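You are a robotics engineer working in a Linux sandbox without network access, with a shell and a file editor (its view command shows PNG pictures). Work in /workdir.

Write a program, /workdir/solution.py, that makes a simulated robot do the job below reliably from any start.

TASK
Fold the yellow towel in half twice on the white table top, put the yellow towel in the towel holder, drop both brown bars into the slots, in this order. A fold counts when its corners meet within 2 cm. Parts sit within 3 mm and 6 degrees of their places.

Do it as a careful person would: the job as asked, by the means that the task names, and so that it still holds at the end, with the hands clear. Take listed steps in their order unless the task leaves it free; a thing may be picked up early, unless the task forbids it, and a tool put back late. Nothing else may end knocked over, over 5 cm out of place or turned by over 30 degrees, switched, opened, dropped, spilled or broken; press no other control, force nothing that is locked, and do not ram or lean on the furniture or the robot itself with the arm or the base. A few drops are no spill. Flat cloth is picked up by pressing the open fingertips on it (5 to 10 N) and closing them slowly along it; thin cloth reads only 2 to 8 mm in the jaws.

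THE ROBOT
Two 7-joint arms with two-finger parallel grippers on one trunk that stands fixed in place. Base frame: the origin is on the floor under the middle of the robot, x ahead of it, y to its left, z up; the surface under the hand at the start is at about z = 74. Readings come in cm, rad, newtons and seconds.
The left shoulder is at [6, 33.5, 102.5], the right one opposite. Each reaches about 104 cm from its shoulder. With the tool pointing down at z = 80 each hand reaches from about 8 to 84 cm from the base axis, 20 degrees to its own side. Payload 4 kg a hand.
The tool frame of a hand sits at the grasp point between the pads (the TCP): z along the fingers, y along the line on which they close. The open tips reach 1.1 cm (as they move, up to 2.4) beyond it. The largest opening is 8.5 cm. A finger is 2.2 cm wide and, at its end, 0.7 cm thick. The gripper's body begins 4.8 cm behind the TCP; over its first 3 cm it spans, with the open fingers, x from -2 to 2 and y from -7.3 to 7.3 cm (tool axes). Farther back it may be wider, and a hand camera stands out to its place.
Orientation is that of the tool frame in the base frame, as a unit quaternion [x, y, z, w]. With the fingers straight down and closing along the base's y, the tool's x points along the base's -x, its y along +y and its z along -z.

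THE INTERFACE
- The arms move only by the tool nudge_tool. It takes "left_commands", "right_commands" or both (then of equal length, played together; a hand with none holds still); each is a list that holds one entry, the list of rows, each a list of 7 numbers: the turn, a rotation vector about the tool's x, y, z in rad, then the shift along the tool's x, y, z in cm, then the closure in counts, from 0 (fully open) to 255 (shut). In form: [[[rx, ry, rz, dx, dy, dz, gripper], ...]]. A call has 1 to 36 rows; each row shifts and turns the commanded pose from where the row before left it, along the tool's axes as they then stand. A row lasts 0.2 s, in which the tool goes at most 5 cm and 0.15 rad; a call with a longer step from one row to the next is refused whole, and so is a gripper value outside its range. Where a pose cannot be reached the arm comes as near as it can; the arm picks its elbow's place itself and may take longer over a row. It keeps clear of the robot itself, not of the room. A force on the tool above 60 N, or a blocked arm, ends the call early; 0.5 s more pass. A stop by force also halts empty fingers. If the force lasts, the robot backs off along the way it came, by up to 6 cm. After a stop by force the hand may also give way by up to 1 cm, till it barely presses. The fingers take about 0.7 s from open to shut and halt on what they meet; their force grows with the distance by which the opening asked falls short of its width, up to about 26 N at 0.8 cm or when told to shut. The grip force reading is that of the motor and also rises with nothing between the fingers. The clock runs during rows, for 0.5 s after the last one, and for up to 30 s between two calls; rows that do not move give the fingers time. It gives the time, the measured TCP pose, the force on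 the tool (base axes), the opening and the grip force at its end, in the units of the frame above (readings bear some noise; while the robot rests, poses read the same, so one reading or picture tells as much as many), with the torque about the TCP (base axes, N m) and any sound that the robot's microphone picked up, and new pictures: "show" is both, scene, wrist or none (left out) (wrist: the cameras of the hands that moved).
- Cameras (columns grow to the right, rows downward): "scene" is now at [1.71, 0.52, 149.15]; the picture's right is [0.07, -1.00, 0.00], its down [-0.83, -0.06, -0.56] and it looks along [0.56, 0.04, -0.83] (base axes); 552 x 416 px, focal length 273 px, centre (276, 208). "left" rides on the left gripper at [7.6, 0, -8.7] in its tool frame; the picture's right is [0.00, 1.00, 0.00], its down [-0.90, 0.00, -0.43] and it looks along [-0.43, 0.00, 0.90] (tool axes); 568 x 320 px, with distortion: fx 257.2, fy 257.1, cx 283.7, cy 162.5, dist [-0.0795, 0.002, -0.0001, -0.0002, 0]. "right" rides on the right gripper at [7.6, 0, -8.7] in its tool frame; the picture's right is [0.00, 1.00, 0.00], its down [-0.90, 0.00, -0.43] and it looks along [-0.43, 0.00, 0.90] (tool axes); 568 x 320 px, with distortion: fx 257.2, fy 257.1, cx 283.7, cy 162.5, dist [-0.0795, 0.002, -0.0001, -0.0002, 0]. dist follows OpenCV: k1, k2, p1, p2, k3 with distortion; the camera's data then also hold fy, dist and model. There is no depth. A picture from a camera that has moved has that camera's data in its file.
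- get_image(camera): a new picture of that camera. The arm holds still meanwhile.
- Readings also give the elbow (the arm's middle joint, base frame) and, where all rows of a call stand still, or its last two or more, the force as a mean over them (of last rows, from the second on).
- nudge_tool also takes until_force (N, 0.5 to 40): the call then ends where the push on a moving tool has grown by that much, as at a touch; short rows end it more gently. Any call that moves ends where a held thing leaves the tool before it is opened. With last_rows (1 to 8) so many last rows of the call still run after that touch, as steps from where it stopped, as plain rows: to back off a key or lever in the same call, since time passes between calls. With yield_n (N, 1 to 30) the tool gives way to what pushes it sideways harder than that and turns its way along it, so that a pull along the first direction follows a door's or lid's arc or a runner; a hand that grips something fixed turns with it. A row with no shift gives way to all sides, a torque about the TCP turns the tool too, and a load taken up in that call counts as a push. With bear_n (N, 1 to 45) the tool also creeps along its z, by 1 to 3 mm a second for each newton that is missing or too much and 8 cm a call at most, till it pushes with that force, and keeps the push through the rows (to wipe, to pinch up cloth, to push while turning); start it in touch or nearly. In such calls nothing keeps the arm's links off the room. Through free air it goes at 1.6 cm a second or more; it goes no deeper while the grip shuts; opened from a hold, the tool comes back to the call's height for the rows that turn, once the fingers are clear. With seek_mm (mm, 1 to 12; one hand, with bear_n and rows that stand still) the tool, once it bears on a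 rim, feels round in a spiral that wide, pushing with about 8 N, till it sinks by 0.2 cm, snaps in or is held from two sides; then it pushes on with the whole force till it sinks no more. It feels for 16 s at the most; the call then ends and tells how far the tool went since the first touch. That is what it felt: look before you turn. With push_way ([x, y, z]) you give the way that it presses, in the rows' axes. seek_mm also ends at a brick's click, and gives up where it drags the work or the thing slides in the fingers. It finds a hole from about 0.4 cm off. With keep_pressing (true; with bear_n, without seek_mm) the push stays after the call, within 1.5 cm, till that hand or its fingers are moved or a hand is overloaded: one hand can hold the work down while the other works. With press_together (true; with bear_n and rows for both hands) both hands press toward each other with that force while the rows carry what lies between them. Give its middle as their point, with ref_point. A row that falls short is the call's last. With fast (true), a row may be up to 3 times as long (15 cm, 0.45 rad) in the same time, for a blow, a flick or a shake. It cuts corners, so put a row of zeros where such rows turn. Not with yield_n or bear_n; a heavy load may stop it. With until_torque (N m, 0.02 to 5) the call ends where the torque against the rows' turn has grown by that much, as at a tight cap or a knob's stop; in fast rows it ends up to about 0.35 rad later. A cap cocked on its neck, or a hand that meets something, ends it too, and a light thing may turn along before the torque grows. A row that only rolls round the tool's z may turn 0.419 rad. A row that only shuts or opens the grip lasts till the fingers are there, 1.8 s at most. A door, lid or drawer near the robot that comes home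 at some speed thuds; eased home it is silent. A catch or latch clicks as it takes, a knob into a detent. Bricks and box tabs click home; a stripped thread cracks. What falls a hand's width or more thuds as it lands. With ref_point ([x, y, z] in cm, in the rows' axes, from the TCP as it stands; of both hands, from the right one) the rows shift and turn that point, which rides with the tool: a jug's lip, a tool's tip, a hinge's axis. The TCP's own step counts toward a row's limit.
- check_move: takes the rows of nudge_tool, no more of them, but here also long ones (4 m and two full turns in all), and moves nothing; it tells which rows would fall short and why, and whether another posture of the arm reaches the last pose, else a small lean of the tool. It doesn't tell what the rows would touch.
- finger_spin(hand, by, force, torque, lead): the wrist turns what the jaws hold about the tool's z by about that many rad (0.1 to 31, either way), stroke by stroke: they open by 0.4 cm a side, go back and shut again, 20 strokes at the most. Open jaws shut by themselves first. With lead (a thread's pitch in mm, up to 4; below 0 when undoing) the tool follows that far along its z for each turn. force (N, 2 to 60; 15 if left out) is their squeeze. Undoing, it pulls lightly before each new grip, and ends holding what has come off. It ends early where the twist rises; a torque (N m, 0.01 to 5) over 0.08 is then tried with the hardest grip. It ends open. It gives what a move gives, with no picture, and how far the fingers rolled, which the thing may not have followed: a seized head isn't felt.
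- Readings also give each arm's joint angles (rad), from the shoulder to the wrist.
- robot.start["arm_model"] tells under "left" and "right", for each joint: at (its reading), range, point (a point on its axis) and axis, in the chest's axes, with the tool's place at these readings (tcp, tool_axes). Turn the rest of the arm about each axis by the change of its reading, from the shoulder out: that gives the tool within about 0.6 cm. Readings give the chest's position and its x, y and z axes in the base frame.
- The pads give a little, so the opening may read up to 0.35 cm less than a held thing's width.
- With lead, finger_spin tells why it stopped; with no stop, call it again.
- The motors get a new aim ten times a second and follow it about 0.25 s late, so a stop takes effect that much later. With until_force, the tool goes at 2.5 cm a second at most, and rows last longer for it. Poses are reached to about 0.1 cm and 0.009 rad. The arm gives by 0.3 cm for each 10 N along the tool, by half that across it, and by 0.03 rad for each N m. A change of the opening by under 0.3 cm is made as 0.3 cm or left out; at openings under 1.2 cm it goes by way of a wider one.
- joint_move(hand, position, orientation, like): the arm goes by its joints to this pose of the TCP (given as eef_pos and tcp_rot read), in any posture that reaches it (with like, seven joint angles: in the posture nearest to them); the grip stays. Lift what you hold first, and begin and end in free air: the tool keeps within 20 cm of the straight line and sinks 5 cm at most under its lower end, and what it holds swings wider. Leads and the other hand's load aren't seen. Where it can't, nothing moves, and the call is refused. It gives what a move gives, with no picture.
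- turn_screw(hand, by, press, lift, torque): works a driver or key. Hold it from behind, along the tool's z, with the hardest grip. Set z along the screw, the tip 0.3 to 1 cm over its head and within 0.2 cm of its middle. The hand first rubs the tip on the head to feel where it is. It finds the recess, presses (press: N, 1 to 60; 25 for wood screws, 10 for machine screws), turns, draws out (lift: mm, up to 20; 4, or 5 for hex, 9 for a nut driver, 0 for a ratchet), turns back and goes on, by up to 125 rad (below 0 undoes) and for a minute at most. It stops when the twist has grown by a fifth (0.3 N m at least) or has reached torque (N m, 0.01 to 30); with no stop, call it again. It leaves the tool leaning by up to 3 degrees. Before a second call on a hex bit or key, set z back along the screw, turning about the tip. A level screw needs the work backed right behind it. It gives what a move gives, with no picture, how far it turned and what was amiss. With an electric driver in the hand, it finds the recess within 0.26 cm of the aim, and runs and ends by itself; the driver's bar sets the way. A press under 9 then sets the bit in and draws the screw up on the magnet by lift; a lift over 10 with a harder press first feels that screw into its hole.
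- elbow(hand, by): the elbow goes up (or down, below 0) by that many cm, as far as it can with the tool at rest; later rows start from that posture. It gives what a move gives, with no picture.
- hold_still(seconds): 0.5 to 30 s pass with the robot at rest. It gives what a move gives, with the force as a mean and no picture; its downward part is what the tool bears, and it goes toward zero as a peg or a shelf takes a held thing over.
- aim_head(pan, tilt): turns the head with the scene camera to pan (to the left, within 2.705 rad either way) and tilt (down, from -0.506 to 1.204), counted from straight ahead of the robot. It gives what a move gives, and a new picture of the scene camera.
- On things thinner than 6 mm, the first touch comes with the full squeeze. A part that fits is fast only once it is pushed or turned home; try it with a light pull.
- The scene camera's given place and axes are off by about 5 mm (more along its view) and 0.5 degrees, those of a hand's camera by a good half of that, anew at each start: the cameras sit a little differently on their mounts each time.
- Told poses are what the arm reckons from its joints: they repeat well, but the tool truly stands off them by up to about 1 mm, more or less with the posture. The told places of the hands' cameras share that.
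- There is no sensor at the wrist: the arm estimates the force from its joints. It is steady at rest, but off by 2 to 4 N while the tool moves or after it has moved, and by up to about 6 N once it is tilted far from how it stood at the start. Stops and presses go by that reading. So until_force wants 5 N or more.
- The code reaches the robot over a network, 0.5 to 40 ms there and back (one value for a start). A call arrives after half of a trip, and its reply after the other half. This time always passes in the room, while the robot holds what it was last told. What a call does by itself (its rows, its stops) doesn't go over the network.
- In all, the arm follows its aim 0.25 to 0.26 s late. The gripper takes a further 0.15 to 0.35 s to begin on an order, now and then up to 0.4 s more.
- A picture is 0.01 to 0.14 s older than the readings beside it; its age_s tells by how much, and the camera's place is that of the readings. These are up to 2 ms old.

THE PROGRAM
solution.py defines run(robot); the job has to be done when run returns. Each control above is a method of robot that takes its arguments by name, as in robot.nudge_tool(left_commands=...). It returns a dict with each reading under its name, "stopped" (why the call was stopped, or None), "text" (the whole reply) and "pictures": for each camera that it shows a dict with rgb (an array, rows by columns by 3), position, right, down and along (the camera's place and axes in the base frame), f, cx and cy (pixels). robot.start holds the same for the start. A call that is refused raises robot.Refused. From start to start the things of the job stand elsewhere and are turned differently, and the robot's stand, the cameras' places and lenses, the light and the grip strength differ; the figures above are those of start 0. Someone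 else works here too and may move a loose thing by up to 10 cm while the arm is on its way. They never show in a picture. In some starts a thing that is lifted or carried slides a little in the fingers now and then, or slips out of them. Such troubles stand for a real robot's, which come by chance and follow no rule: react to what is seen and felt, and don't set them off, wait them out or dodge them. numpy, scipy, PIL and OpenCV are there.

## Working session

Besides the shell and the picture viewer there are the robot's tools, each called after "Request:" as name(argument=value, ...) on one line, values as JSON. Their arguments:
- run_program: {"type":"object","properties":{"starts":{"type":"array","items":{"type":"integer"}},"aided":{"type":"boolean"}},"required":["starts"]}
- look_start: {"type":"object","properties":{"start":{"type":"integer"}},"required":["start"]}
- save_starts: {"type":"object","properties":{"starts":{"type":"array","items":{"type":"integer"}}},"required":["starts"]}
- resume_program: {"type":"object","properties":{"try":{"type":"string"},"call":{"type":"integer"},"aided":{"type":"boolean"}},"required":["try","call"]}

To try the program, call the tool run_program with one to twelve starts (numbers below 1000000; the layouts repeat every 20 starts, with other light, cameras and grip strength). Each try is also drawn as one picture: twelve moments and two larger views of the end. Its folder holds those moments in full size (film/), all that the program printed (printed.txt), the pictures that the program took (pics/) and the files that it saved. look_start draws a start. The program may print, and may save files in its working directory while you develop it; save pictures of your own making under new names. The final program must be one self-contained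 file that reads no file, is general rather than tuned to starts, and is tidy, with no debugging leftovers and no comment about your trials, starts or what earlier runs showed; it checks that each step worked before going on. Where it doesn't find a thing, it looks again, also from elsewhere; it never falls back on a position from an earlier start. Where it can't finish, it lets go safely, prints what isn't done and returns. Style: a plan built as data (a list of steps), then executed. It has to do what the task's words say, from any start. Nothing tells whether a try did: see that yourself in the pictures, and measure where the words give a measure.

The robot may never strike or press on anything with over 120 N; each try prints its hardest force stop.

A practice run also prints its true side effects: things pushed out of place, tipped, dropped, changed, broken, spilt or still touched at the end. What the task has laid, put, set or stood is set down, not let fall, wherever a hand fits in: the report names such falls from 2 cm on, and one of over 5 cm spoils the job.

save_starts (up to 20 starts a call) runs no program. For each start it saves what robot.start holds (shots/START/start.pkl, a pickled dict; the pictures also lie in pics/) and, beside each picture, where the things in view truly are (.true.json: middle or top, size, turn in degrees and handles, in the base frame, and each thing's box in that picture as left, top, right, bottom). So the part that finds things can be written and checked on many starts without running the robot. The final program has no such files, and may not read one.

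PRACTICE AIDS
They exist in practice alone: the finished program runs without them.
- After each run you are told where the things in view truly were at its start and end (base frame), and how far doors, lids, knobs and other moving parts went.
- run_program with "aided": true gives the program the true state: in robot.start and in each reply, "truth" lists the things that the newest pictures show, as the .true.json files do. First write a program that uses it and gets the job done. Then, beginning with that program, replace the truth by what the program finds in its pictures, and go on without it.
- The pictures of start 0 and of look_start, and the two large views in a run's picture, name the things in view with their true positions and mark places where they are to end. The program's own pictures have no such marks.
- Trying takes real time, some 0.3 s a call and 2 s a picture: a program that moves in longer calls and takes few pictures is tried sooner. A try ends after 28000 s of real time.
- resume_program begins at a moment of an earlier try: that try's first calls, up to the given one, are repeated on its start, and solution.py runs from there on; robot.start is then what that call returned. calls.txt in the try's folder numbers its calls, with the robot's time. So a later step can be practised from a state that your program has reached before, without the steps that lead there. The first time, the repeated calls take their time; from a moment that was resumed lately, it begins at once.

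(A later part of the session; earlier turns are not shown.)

View /workdir/v/a.png

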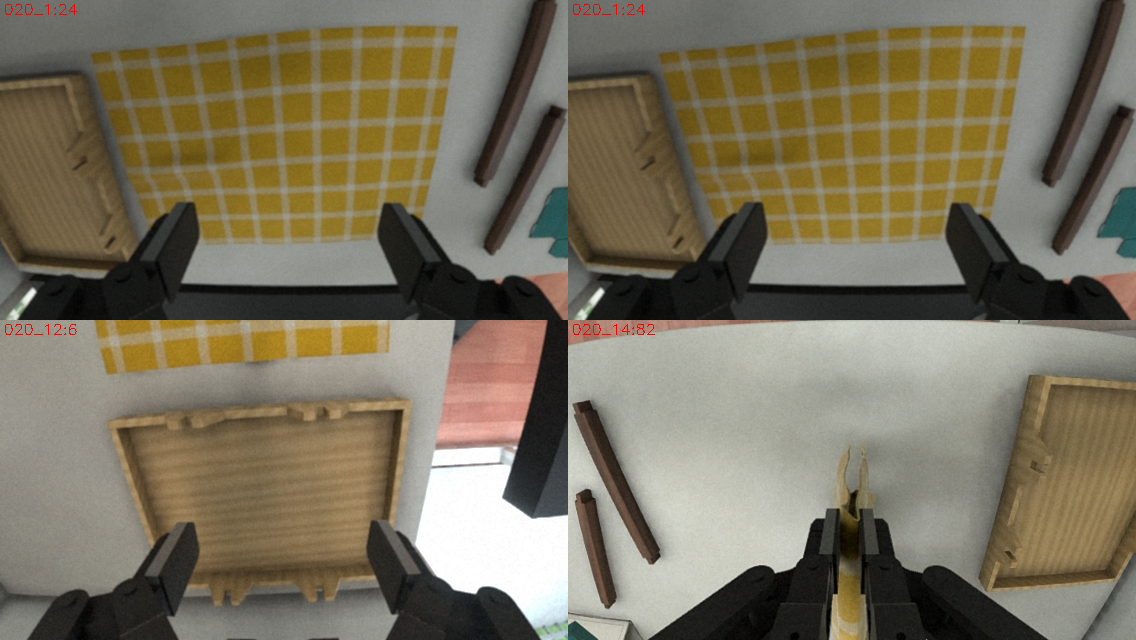

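```bash
cd /workdir && wc -l src/*.py && cat src/a_base.py src/b_view.py
```

```text
   79 src/a_base.py
   78 src/b_view.py
  212 src/c_find.py
  146 src/d_rig.py
  499 src/e_job.py
   46 src/f_plan.py
    7 src/x1.py
   28 src/x2.py
   12 src/x3.py
   69 src/z_dbg.py
 1176 total
"""Folds the yellow towel twice, lays it in the towel holder and sets both bars into the holder's slots.

Lengths are in cm, angles in rad, places in the robot's base frame.
"""
from collections import namedtuple
from contextlib import suppress
from functools import cached_property, partial

import cv2
import numpy as np
from scipy.ndimage import gaussian_filter1d
from scipy.optimize import least_squares
from scipy.spatial.transform import Rotation

X, Y, Z = np.eye(3)
QUARTER = np.pi / 2
HANDS = ("left", "right")

TABLE = 74.0
TOWEL_WIDTH, TOWEL_LENGTH = 30.0, 42.0
HOLDER_SIZE = (30.6, 23.6)
HOLDER_FLOOR, HOLDER_RIM, SLOT_BOTTOM, SLOT_TOP = TABLE + 0.8, TABLE + 3.0, TABLE + 4.0, TABLE + 6.0
SLOT_OFFSET = 6.0
BAR_LENGTH, BAR_WIDTH, BAR_HEIGHT = 24.2, 1.8, 2.0

Place = namedtuple("Place", "middle angle slope", defaults=[0.0])
Pose = namedtuple("Pose", "point axes gap")


class Trouble(Exception):
    """Something did not come out as planned."""


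def require(condition, complaint):
    if not condition:
        raise Trouble(complaint)


# ---------------------------------------------------------------- geometry

def unit(v):
    return v / np.linalg.norm(v)


def turn(vector):
    return cv2.Rodrigues(np.asarray(vector, float))[0]


def turn_between(axes, goal):
    return Rotation.from_matrix(axes.T @ goal).as_rotvec()


def way(angle):
    return np.array([np.cos(angle), np.sin(angle), 0.0])


def heading(v):
    return np.arctan2(v[1], v[0])


def at(point, z):
    return np.array([point[0], point[1], z], float)


def apart(a, b):
    return np.hypot(a[0] - b[0], a[1] - b[1])


def steps(count):
    return np.linspace(0, 1, count + 1)[1:]


def eased(count):
    return (1 - np.cos(np.pi * steps(count))) / 2


def blend(a, b, share):
    return a + (b - a) * share


# ---------------------------------------------------------------- pictures

MOUNT_PLAY = np.array([0.005] * 3 + [0.3] * 3)


class View:
    """A picture and its camera. `mount` corrects the camera's pose: a turn and a shift in its own axes."""

    def __init__(self, picture, mount=np.zeros(6)):
        self.picture, self.mount = picture, mount
        axes = np.column_stack([picture[k] for k in ("right", "down", "along")])
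        self.axes = axes @ turn(mount[:3])
        self.eye = np.array(picture["position"]) + axes @ mount[3:]
        self.focal = np.array([picture["f"], picture.get("fy", picture["f"])])
        self.centre = np.array([picture["cx"], picture["cy"]])
        self.dist = np.array(picture.get("dist", np.zeros(5)), float)

    def remounted(self, mount):
        view = View(self.picture, mount)
        view.balanced = self.balanced
        return view

    def bend(self, flat):
        r2 = np.minimum((flat ** 2).sum(-1, keepdims=True), 3.0)
        return 1 + self.dist[0] * r2 + self.dist[1] * r2 ** 2

    def pixels(self, points):
        local = (points - self.eye) @ self.axes
        flat = local[..., :2] / np.maximum(local[..., 2:], 1e-3)
        return flat * self.bend(flat) * self.focal + self.centre

    def on_plane(self, pixels, z):
        flat = bent = (pixels - self.centre) / self.focal
        for _ in range(12):
            flat = bent / self.bend(flat)
        rays = flat @ self.axes[:, :2].T + self.axes[:, 2]
        return self.eye + rays * ((z - self.eye[2]) / rays[..., 2])[..., None]

    @cached_property
    def balanced(self):
        """The picture in units of the table's white, with NaN on the black fingers."""
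        rgb = np.asarray(self.picture["rgb"], np.float32) + 4
        soft = cv2.blur(rgb, (7, 7))
        red, yellow, light = hues(soft)
        grey = (abs(red) < 0.15) & (abs(red + yellow) < 0.22) & (soft.max(-1) < 250)
        grey &= light > np.percentile(light, 75) - 0.6
        white = np.median(soft[grey], 0) if grey.sum() > 200 else np.full(3, np.percentile(soft, 90))
        red, _, light = hues(soft / white)
        black = cv2.morphologyEx(np.uint8((light < -1.2) & (red < 0.1)), cv2.MORPH_OPEN, disc(3))
        return np.where(cv2.dilate(black, disc(9))[..., None], np.nan, rgb / white).astype(np.float32)

    def colours(self, points):
        uv = self.pixels(points).astype(np.float32)
        return cv2.remap(self.balanced, uv[..., 0], uv[..., 1], cv2.INTER_LINEAR, borderValue=(np.nan,) * 3)


def hues(rgb):
    """Redness, yellowness and lightness; the first two hardly change in a shadow."""
    r, g, b = np.moveaxis(np.log(rgb), -1, 0)
    return r - g, g - b, g


def disc(radius):
    return cv2.getStructuringElement(cv2.MORPH_ELLIPSE, (2 * int(radius) + 1,) * 2)


def grid(middle, half, step):
    ticks = np.arange(-half, half, step)
    return middle + ticks[:, None, None] * X + ticks[None, :, None] * Y


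def cloth_mask(rgb, step):
    """The towel's yellow checks, with the pale stripes between them filled in."""
    red, yellow, _ = hues(rgb)
    checks = cv2.morphologyEx(np.uint8((yellow > 0.55) & (yellow > 2 * red)), cv2.MORPH_OPEN, disc(0.25 / step))
    return cv2.morphologyEx(checks, cv2.MORPH_CLOSE, np.ones((int(2.4 / step) | 1,) * 2, np.uint8))
```

```bash
cd /workdir && cat src/c_find.py
```

```text
# ---------------------------------------------------------------- finding the towel

def spot_towel(view):
    """The rough middle of the largest patch of yellow cloth, or None."""
    step = 0.4
    points = grid(at((60, 0), TABLE), 60, step)
    count, labels, stats, _ = cv2.connectedComponentsWithStats(cloth_mask(view.colours(points), step))
    if count < 2 or stats[1:, cv2.CC_STAT_AREA].max() * step ** 2 < 100:
        return None
    return points[labels == 1 + stats[1:, cv2.CC_STAT_AREA].argmax()].mean(0)


def towel_corners(view, near, z):
    """The corners of the towel's outline (far left, near left, near right, far right), or None."""
    step = 0.15
    points = grid(at(near, z), 38, step)
    rgb = view.colours(points)
    red, yellow, _ = hues(cv2.GaussianBlur(rgb, (3, 3), 0))
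    hemmed = cv2.dilate(cloth_mask(rgb, step), disc(1.6 / step)) & (yellow > 0.14) & (yellow > red)
    contours, _ = cv2.findContours(cv2.morphologyEx(hemmed, cv2.MORPH_CLOSE, disc(0.7 / step)),
                                   cv2.RETR_EXTERNAL, cv2.CHAIN_APPROX_NONE)
    if not contours:
        return None
    columns, rows = max(contours, key=cv2.contourArea)[:, 0].T
    border = np.float32(points[rows, columns, :2])
    middle, size, degrees = cv2.minAreaRect(border)
    angle = (np.radians(degrees) + np.pi / 4) % QUARTER - np.pi / 4
    seen = cv2.dilate(np.uint8(np.isnan(red)), disc(1.0 / step))[rows, columns] == 0
    local = (border - middle) @ turn(Z * angle)[:2, :2]
    slack = abs(local).max(0) - abs(local)
    lines = []
    for axis, sign in ((0, 1), (1, 1), (0, -1), (1, -1)):
        side = seen & (sign * local[:, axis] > 0) & (slack[:, axis] < slack[:, 1 - axis] - 1)
        if side.sum() * step < 4:
            return None
        dx, dy, x, y = cv2.fitLine(border[side], cv2.DIST_L1, 0, 0.001, 0.001).ravel()
        lines.append([dy, -dx, dx * y - dy * x])
    corners = np.cross(lines, np.roll(lines, -1, 0))
    return np.array([at(c[:2] / c[2], TABLE) for c in corners])


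def side_lengths(corners):
    """Lengths of the left, near, right and far sides."""
    return np.linalg.norm(corners - np.roll(corners, -1, 0), axis=1)


def cloth_areas(view, corners, margin):
    """The areas of yellow cloth that show within and beyond an outline, widened by a margin."""
    step = 0.3
    points = grid(corners.mean(0), 34, step)
    inward = np.cross(Z, np.roll(corners, -1, 0) - corners) / side_lengths(corners)[:, None]
    within = ((points[..., None, :] - corners) * inward).sum(-1).min(-1) > -margin
    cloth = cloth_mask(view.colours(points), step)
    return cloth[within].sum() * step ** 2, cloth[~within].sum() * step ** 2


# ---------------------------------------------------------------- finding the holder

Wall = namedtuple("Wall", "normal distance spans")

WALLS = ([Wall(s * X, HOLDER_SIZE[0] / 2, [(-11.3, 11.3)]) for s in (1, -1)]
         + [Wall(s * Y, HOLDER_SIZE[1] / 2, [(-14.8, -9.5), (-2.0, 2.0), (9.5, 14.8)]) for s in (1, -1)])


def best_box(mask, points, size, margin, angles):
    """The score and the place of the box that best covers a mask and has a clear margin round it."""
    step = points[1, 0, 0] - points[0, 0, 0]
    reach = int((np.hypot(*size) / 2 + margin) / step) + 1
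    u, v = np.mgrid[-reach:reach + 1, -reach:reach + 1] * step
    best = (-np.inf, None)
    for angle in angles:
        c, s, _ = way(angle)
        out = np.maximum(abs(u * c + v * s) - size[0] / 2, abs(v * c - u * s) - size[1] / 2)
        inside, ring = out <= 0, (out > 0) & (out <= margin)
        score = cv2.filter2D(mask, -1, inside / inside.sum() - ring / ring.sum(), borderType=cv2.BORDER_CONSTANT)
        if score.max() > best[0]:
            best = (score.max(), Place(at(points[np.unravel_index(score.argmax(), score.shape)], TABLE), angle))
    return best


def spot_holder(view, near, radius):
    """The holder's rough place, or None."""
    step = 0.5
    points = grid(at(near, HOLDER_RIM - 1), radius + 20, step)
    rgb = view.colours(points)
    red, yellow, _ = hues(rgb)
    wood = (yellow > 0.16) & (red > 0.04) & (red < yellow)
    mask = np.float32(np.select([np.isnan(red), cloth_mask(rgb, step) > 0], [0.4, 0.5], wood))
    score, place = best_box(mask, points, HOLDER_SIZE, 2.0, np.radians(np.arange(-45, 46, 3)))
    return place if score > 0.3 else None


def wall_marks(view, place, reach):
    """Where wood gives way to table near the holder's outline: rows of (column, row, z, wall).

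    Each stretch of the outline that is in view gives a mark, be it on a true edge or not.
    """
    across = np.arange(-reach - 0.3, reach + 0.3, 0.02)
    marks = []
    for index, wall in enumerate(WALLS):
        normal = turn(Z * place.angle) @ wall.normal
        foot = place.middle + normal * wall.distance
        level = foot if (view.eye - foot) @ normal > 0 else at(foot, HOLDER_RIM)
        along = np.concatenate([np.linspace(a, b, int((b - a) / 0.3)) for a, b in wall.spans])
        edge = level + np.outer(along, np.cross(Z, normal))
        rgb = view.colours(edge[:, None] + across[:, None] * normal)
        warmth = rgb[..., 0] - rgb[..., 2]
        drop = np.nan_to_num(-gaussian_filter1d(warmth, 5, axis=1, order=1)[:, 15:-15])
        clear = np.isfinite(warmth).all(1) & (hues(rgb)[1] < 0.6).all(1)
        pixels = view.pixels(edge + np.outer(across[15 + drop.argmax(1)], normal))[clear]
        marks.append(np.column_stack([pixels, np.tile([level[2], index], (len(pixels), 1))]))
    return np.vstack(marks)


def fit_holder(views, guess, calibrate=False):
    """Slides and turns the holder till its outline lies on the edges in the views of one camera.

    With `calibrate` the camera's mount is fitted too. Returns the place (None if it does not fit) and the mount.
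    """
    normals = np.array([wall.normal for wall in WALLS])
    distances = np.array([wall.distance for wall in WALLS])

    def unpack(p):
        return Place(at(p, TABLE), p[2]), (p[3:] if calibrate else views[0].mount)

    def gaps(p):
        place, mount = unpack(p)
        points = np.vstack([v.remounted(mount).on_plane(m[:, :2], m[:, 2]) for v, m in zip(views, marks)])
        return ((points - place.middle) @ turn(Z * place.angle) * normals[walls]).sum(1) - distances[walls]

    prior = fitted = np.r_[guess.middle[:2], guess.angle, np.zeros(6 if calibrate else 0)]
    play = np.r_[3, 3, 0.3, MOUNT_PLAY][:len(prior)]
    for reach in (1.4, 0.6, 0.6):
        place, mount = unpack(fitted)
        marks = [wall_marks(v.remounted(mount), place, reach) for v in views]
        walls = np.concatenate([m[:, 3] for m in marks]).astype(int)
        for loss, scale in (("soft_l1", reach / 4), ("cauchy", reach / 8)):
            fitted = least_squares(lambda p: np.r_[gaps(p), 0.05 * (p - prior) / play], fitted,
                                   x_scale=play, loss=loss, f_scale=scale).x
    place, mount = unpack(fitted)
    agree = abs(gaps(fitted)) < (0.15 if mount.any() else 0.8)
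    sound = all(agree[pair].sum() >= max(20, 0.7 * pair.sum()) for pair in (walls < 2, walls >= 2))
    return (place if sound else None), mount


def measure_holder(view, was):
    """The holder's exact place at or near where it was, or None."""
    place, _ = fit_holder([view], was)
    if place is None and (guess := spot_holder(view, was.middle, 14)):
        place, _ = fit_holder([view], guess)
    return place


# ---------------------------------------------------------------- finding the bars

SILHOUETTE_HEIGHT = 0.78 * BAR_HEIGHT       # the lit top shows better than the shaded sides


def bar_mask(rgb):
    red, yellow, light = hues(rgb)
    return (red > 0.1) & (red < 0.35) & (red > 0.9 * yellow) & (light < -0.55)


def spot_bars(view, near, radius):
    """The rough places of the bars that lie about at the height of `near`, the clearest first."""
    step = 0.4
    points = grid(near + Z * BAR_HEIGHT / 2, radius + 14, step)
    rgb = view.colours(points)
    red, yellow, _ = hues(rgb)
    floor = cv2.morphologyEx(np.uint8((red > 0.25) & (red > 1.5 * yellow)), cv2.MORPH_OPEN, disc(3 / step))
    mask = np.float32(np.select([np.isnan(red), floor > 0], [0.3, 0.0], bar_mask(rgb)))
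    places = []
    for _ in range(2):
        score, place = best_box(mask, points, (BAR_LENGTH - 0.7, BAR_WIDTH + 0.6), 1.6, np.radians(np.arange(-90, 90, 3)))
        if score < 0.4:
            break
        places.append(Place(at(place.middle, near[2]), place.angle))
        local = abs((points - place.middle) @ turn(Z * place.angle))
        mask[(local[..., 0] < BAR_LENGTH / 2 + 4) & (local[..., 1] < 2)] = 0
    return places


def bar_shadow(view, near):
    """The silhouette of the bar nearest to a point, cast on a level plane: its two ends, the one nearer to the
    camera first, and its width at that end."""
    step = 0.06
    guess = min(spot_bars(view, near, 12), key=lambda g: apart(g.middle, near), default=None)
    require(guess, "the bar is not where it was seen")
    middle, along = guess.middle + Z * BAR_HEIGHT / 2, way(guess.angle)
    points = grid(middle, 18, step)
    points = points[cv2.morphologyEx(np.uint8(bar_mask(view.colours(points))), cv2.MORPH_OPEN, disc(0.2 / step)) > 0]
    for band in (2.2, 1.7, 1.7):
        own = points[abs((points - middle) @ np.cross(Z, along)) < band]
        require(len(own) * step ** 2 > 10, "the bar is hidden")
        middle, along = own.mean(0), np.linalg.eigh(np.cov(own.T))[1][:, -1]
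    along *= np.sign((view.eye - middle) @ along)
    runs = (own - middle) @ along
    first, last = np.percentile(runs, [99.9, 0.1])
    return middle + np.outer([first, last], along), (abs(runs - first + 0.65) < 0.3).sum() * step ** 2 / 0.6


def measure_bar(above, beside, near):
    """A bar's place in space, from a view along it and one from its side, and whether it lies on its side."""
    (ends, tenon_width), (line, _) = bar_shadow(above, near), bar_shadow(beside, near)
    normal = np.cross(*(line - beside.eye))
    rays = ends - above.eye
    scales = (beside.eye - above.eye) @ normal / (rays @ normal)
    near_end, far_end = above.eye + rays * scales[:, None]
    along = unit(far_end - near_end)
    middle = near_end + along * BAR_LENGTH / 2 - Z * SILHOUETTE_HEIGHT
    return Place(middle, heading(along), np.arcsin(along[2])), tenon_width * scales[0] > 1.4
```

```bash
cd /workdir && cat src/d_rig.py
```

```text
# ---------------------------------------------------------------- moving the arms

DOWN = np.diag([-1.0, 1.0, -1.0])
SHOULDER = {"left": np.array([6.0, 33.5, 102.5]), "right": np.array([6.0, -33.5, 102.5])}
# The left elbow leans in, away from the wall, except where it must make room for the right arm.
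SWIVEL = {"left": np.radians(-22), "right": np.radians(-30)}
SWIVEL_OUT = np.radians(22)
WRIST_TO_TIP, WRIST_REACH = 33.35, 71.0
OPEN = 8.5


def tip_depth(gap):
    """How far the fingertips reach beyond the TCP at this opening."""
    return 2.4 - 5.715 * (1 - np.sqrt(1 - (gap / 11.43 - 0.1045) ** 2))


def tip_pose(hand, tip, yaw, gap, tilt=np.zeros(3), level=False):
    """Fingers down with their tips at a point, leaning as far as the reach needs.

    With `level` the hand leans only about the jaws' line, so that both fingertips stay at one height.
    """
    upright = turn(tilt) @ turn(Z * yaw) @ DOWN
    about = unit(np.cross(upright[:, 2], tip - SHOULDER[hand]))
    if level:
        about = upright[:, 1] * np.sign(upright[:, 1] @ about)
    for lean in np.radians(np.arange(0, 60, 0.25)):
        axes = turn(about * lean) @ upright
        if np.linalg.norm(tip - WRIST_TO_TIP * axes[:, 2] - SHOULDER[hand]) <= WRIST_REACH:
            break
    return Pose(tip - axes[:, 2] * tip_depth(gap), axes, gap)


class Arm:
    """The kinematics of one arm, used to choose its posture."""

    def __init__(self, model, chest):
        self.zero, self.limits = np.array(model["at"]), np.array(model["range"])
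        self.pivots, self.tcp = np.array(model["point"]) + chest, np.array(model["tcp"]) + chest
        self.joint_axes, self.tool_axes = np.array(model["axis"]), np.array(model["tool_axes"]).T

    def forward(self, joints):
        """The TCP, the tool's axes and the elbow's swivel about the line from shoulder to wrist."""
        axes, shift, pivots = np.eye(3), np.zeros(3), []
        for axis, pivot, angle in zip(self.joint_axes, self.pivots, joints - self.zero):
            pivots.append(axes @ pivot + shift)
            joint = turn(unit(axis) * angle)
            shift, axes = axes @ (pivot - joint @ pivot) + shift, axes @ joint
        line, elbow = unit(pivots[5] - pivots[1]), pivots[3] - pivots[1]
        left = unit(np.cross(Z, line))
        return axes @ self.tcp + shift, axes @ self.tool_axes, np.arctan2(elbow @ left, elbow @ np.cross(line, left))

    def joints_for(self, pose, swivel, guess):
        def misfit(joints):
            point, axes, now = self.forward(joints)
            return np.r_[point - pose.point, 30 * turn_between(axes, pose.axes), 10 * (now - swivel)]

        low, high = self.limits.T
        return least_squares(misfit, np.clip(guess, low + 0.05, high - 0.05), bounds=(low + 0.01, high - 0.01)).x


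class Rig:
    """The robot's controls, in terms of poses in the base frame."""

    def __init__(self, robot):
        self.robot, self.state = robot, robot.start
        self.arms = {h: Arm(robot.start["arm_model"][h], np.array(robot.start["chest position"])) for h in HANDS}
        self.mounts = {camera: np.zeros(6) for camera in (*HANDS, "scene")}

    def gap(self, hand):
        return self.state[hand + "_finger_gap"]

    def pose(self, hand, gap):
        """Where the hand is now, with this opening."""
        axes = Rotation.from_quat(self.state[hand + "_tcp_rot"]).as_matrix()
        return Pose(np.array(self.state[hand + "_eef_pos"], float), axes, gap)

    def tip(self, hand):
        point, axes, gap = self.pose(hand, self.gap(hand))
        return point + axes[:, 2] * tip_depth(min(gap, OPEN))

    def follow(self, path, stride=3.0, **options):
        """Goes through waypoints, each a dict of hand to Pose, in one row or more to each.

        Returns True if a move by feel ended early.
        """
        now = {hand: self.pose(hand, None) for hand in path[0]}
        rows = []
        for goal in path:
            legs = {h: (goal[h].point - now[h].point, turn_between(now[h].axes, goal[h].axes)) for h in now}
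            count = max(1, *(int(np.ceil(max(np.linalg.norm(s) / stride, np.linalg.norm(t) / 0.12))) for s, t in legs.values()))
            rows += [{h: Pose(now[h].point + s * share, now[h].axes @ turn(t * share), goal[h].gap)
                      for h, (s, t) in legs.items()} for share in steps(count)]
            now = goal
        for first in range(0, len(rows), 36):
            part = rows[first:first + 36]
            self.state = self.robot.nudge_tool(**{h + "_commands": [self.commands(h, part)] for h in now}, **options)
            stopped = self.state["stopped"]
            if stopped and options.keys() & {"until_force", "seek_mm"}:
                return True
            require(not stopped, stopped)
            require(options or all(np.linalg.norm(self.pose(h, None).point - part[-1][h].point) < 1.5 for h in now),
                    "a hand fell short of its pose")
        return False

    def commands(self, hand, rows):
        commands, before = [], self.pose(hand, None)
        for pose in (row[hand] for row in rows):
            closure = np.clip(255 * (1 - pose.gap / OPEN), 0, 255)
            command = np.r_[turn_between(before.axes, pose.axes), (pose.point - before.point) @ before.axes, closure]
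            commands.append(np.round(command, 5).tolist())
            before = pose
        return commands

    def move(self, goal, stride=4.0, **options):
        return self.follow([goal], stride, **options)

    def fingers(self, hands, gaps, **options):
        self.follow([{hand: self.pose(hand, gap) for hand in hands} for gap in gaps], **options)

    def shift(self, hands, offset, gap, stride=1.5, **options):
        poses = {hand: self.pose(hand, gap) for hand in hands}
        return self.move({hand: p._replace(point=p.point + offset) for hand, p in poses.items()}, stride, **options)

    def seat(self, hand, tip, yaw, gap=OPEN, swivel=None):
        """Goes through free air to a pose, in the posture with the elbow up and the wrist wound to `yaw`."""
        pose = tip_pose(hand, tip, yaw, gap)
        bearing, side = heading(tip - SHOULDER[hand]), np.sign(SHOULDER[hand][1])
        guess = [-side * bearing, 0.8, 0, 1.2, 0, 1.1, np.pi - side * (yaw - bearing)]
        self.state = self.robot.joint_move(
            hand=hand, position=pose.point.tolist(), orientation=Rotation.from_matrix(pose.axes).as_quat().tolist(),
            like=self.arms[hand].joints_for(pose, swivel or SWIVEL[hand], guess).tolist())
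        require(not self.state["stopped"], self.state["stopped"])
        if abs(self.gap(hand) - gap) > 1:
            self.fingers([hand], [gap])

    def raise_elbow(self, hand):
        try:
            self.state = self.robot.elbow(hand=hand, by=15)
        except self.robot.Refused:
            pass

    def look(self, camera):
        self.state = self.robot.hold_still(seconds=0.5)
        return View(self.robot.get_image(camera=camera)["pictures"][camera], self.mounts[camera])
```

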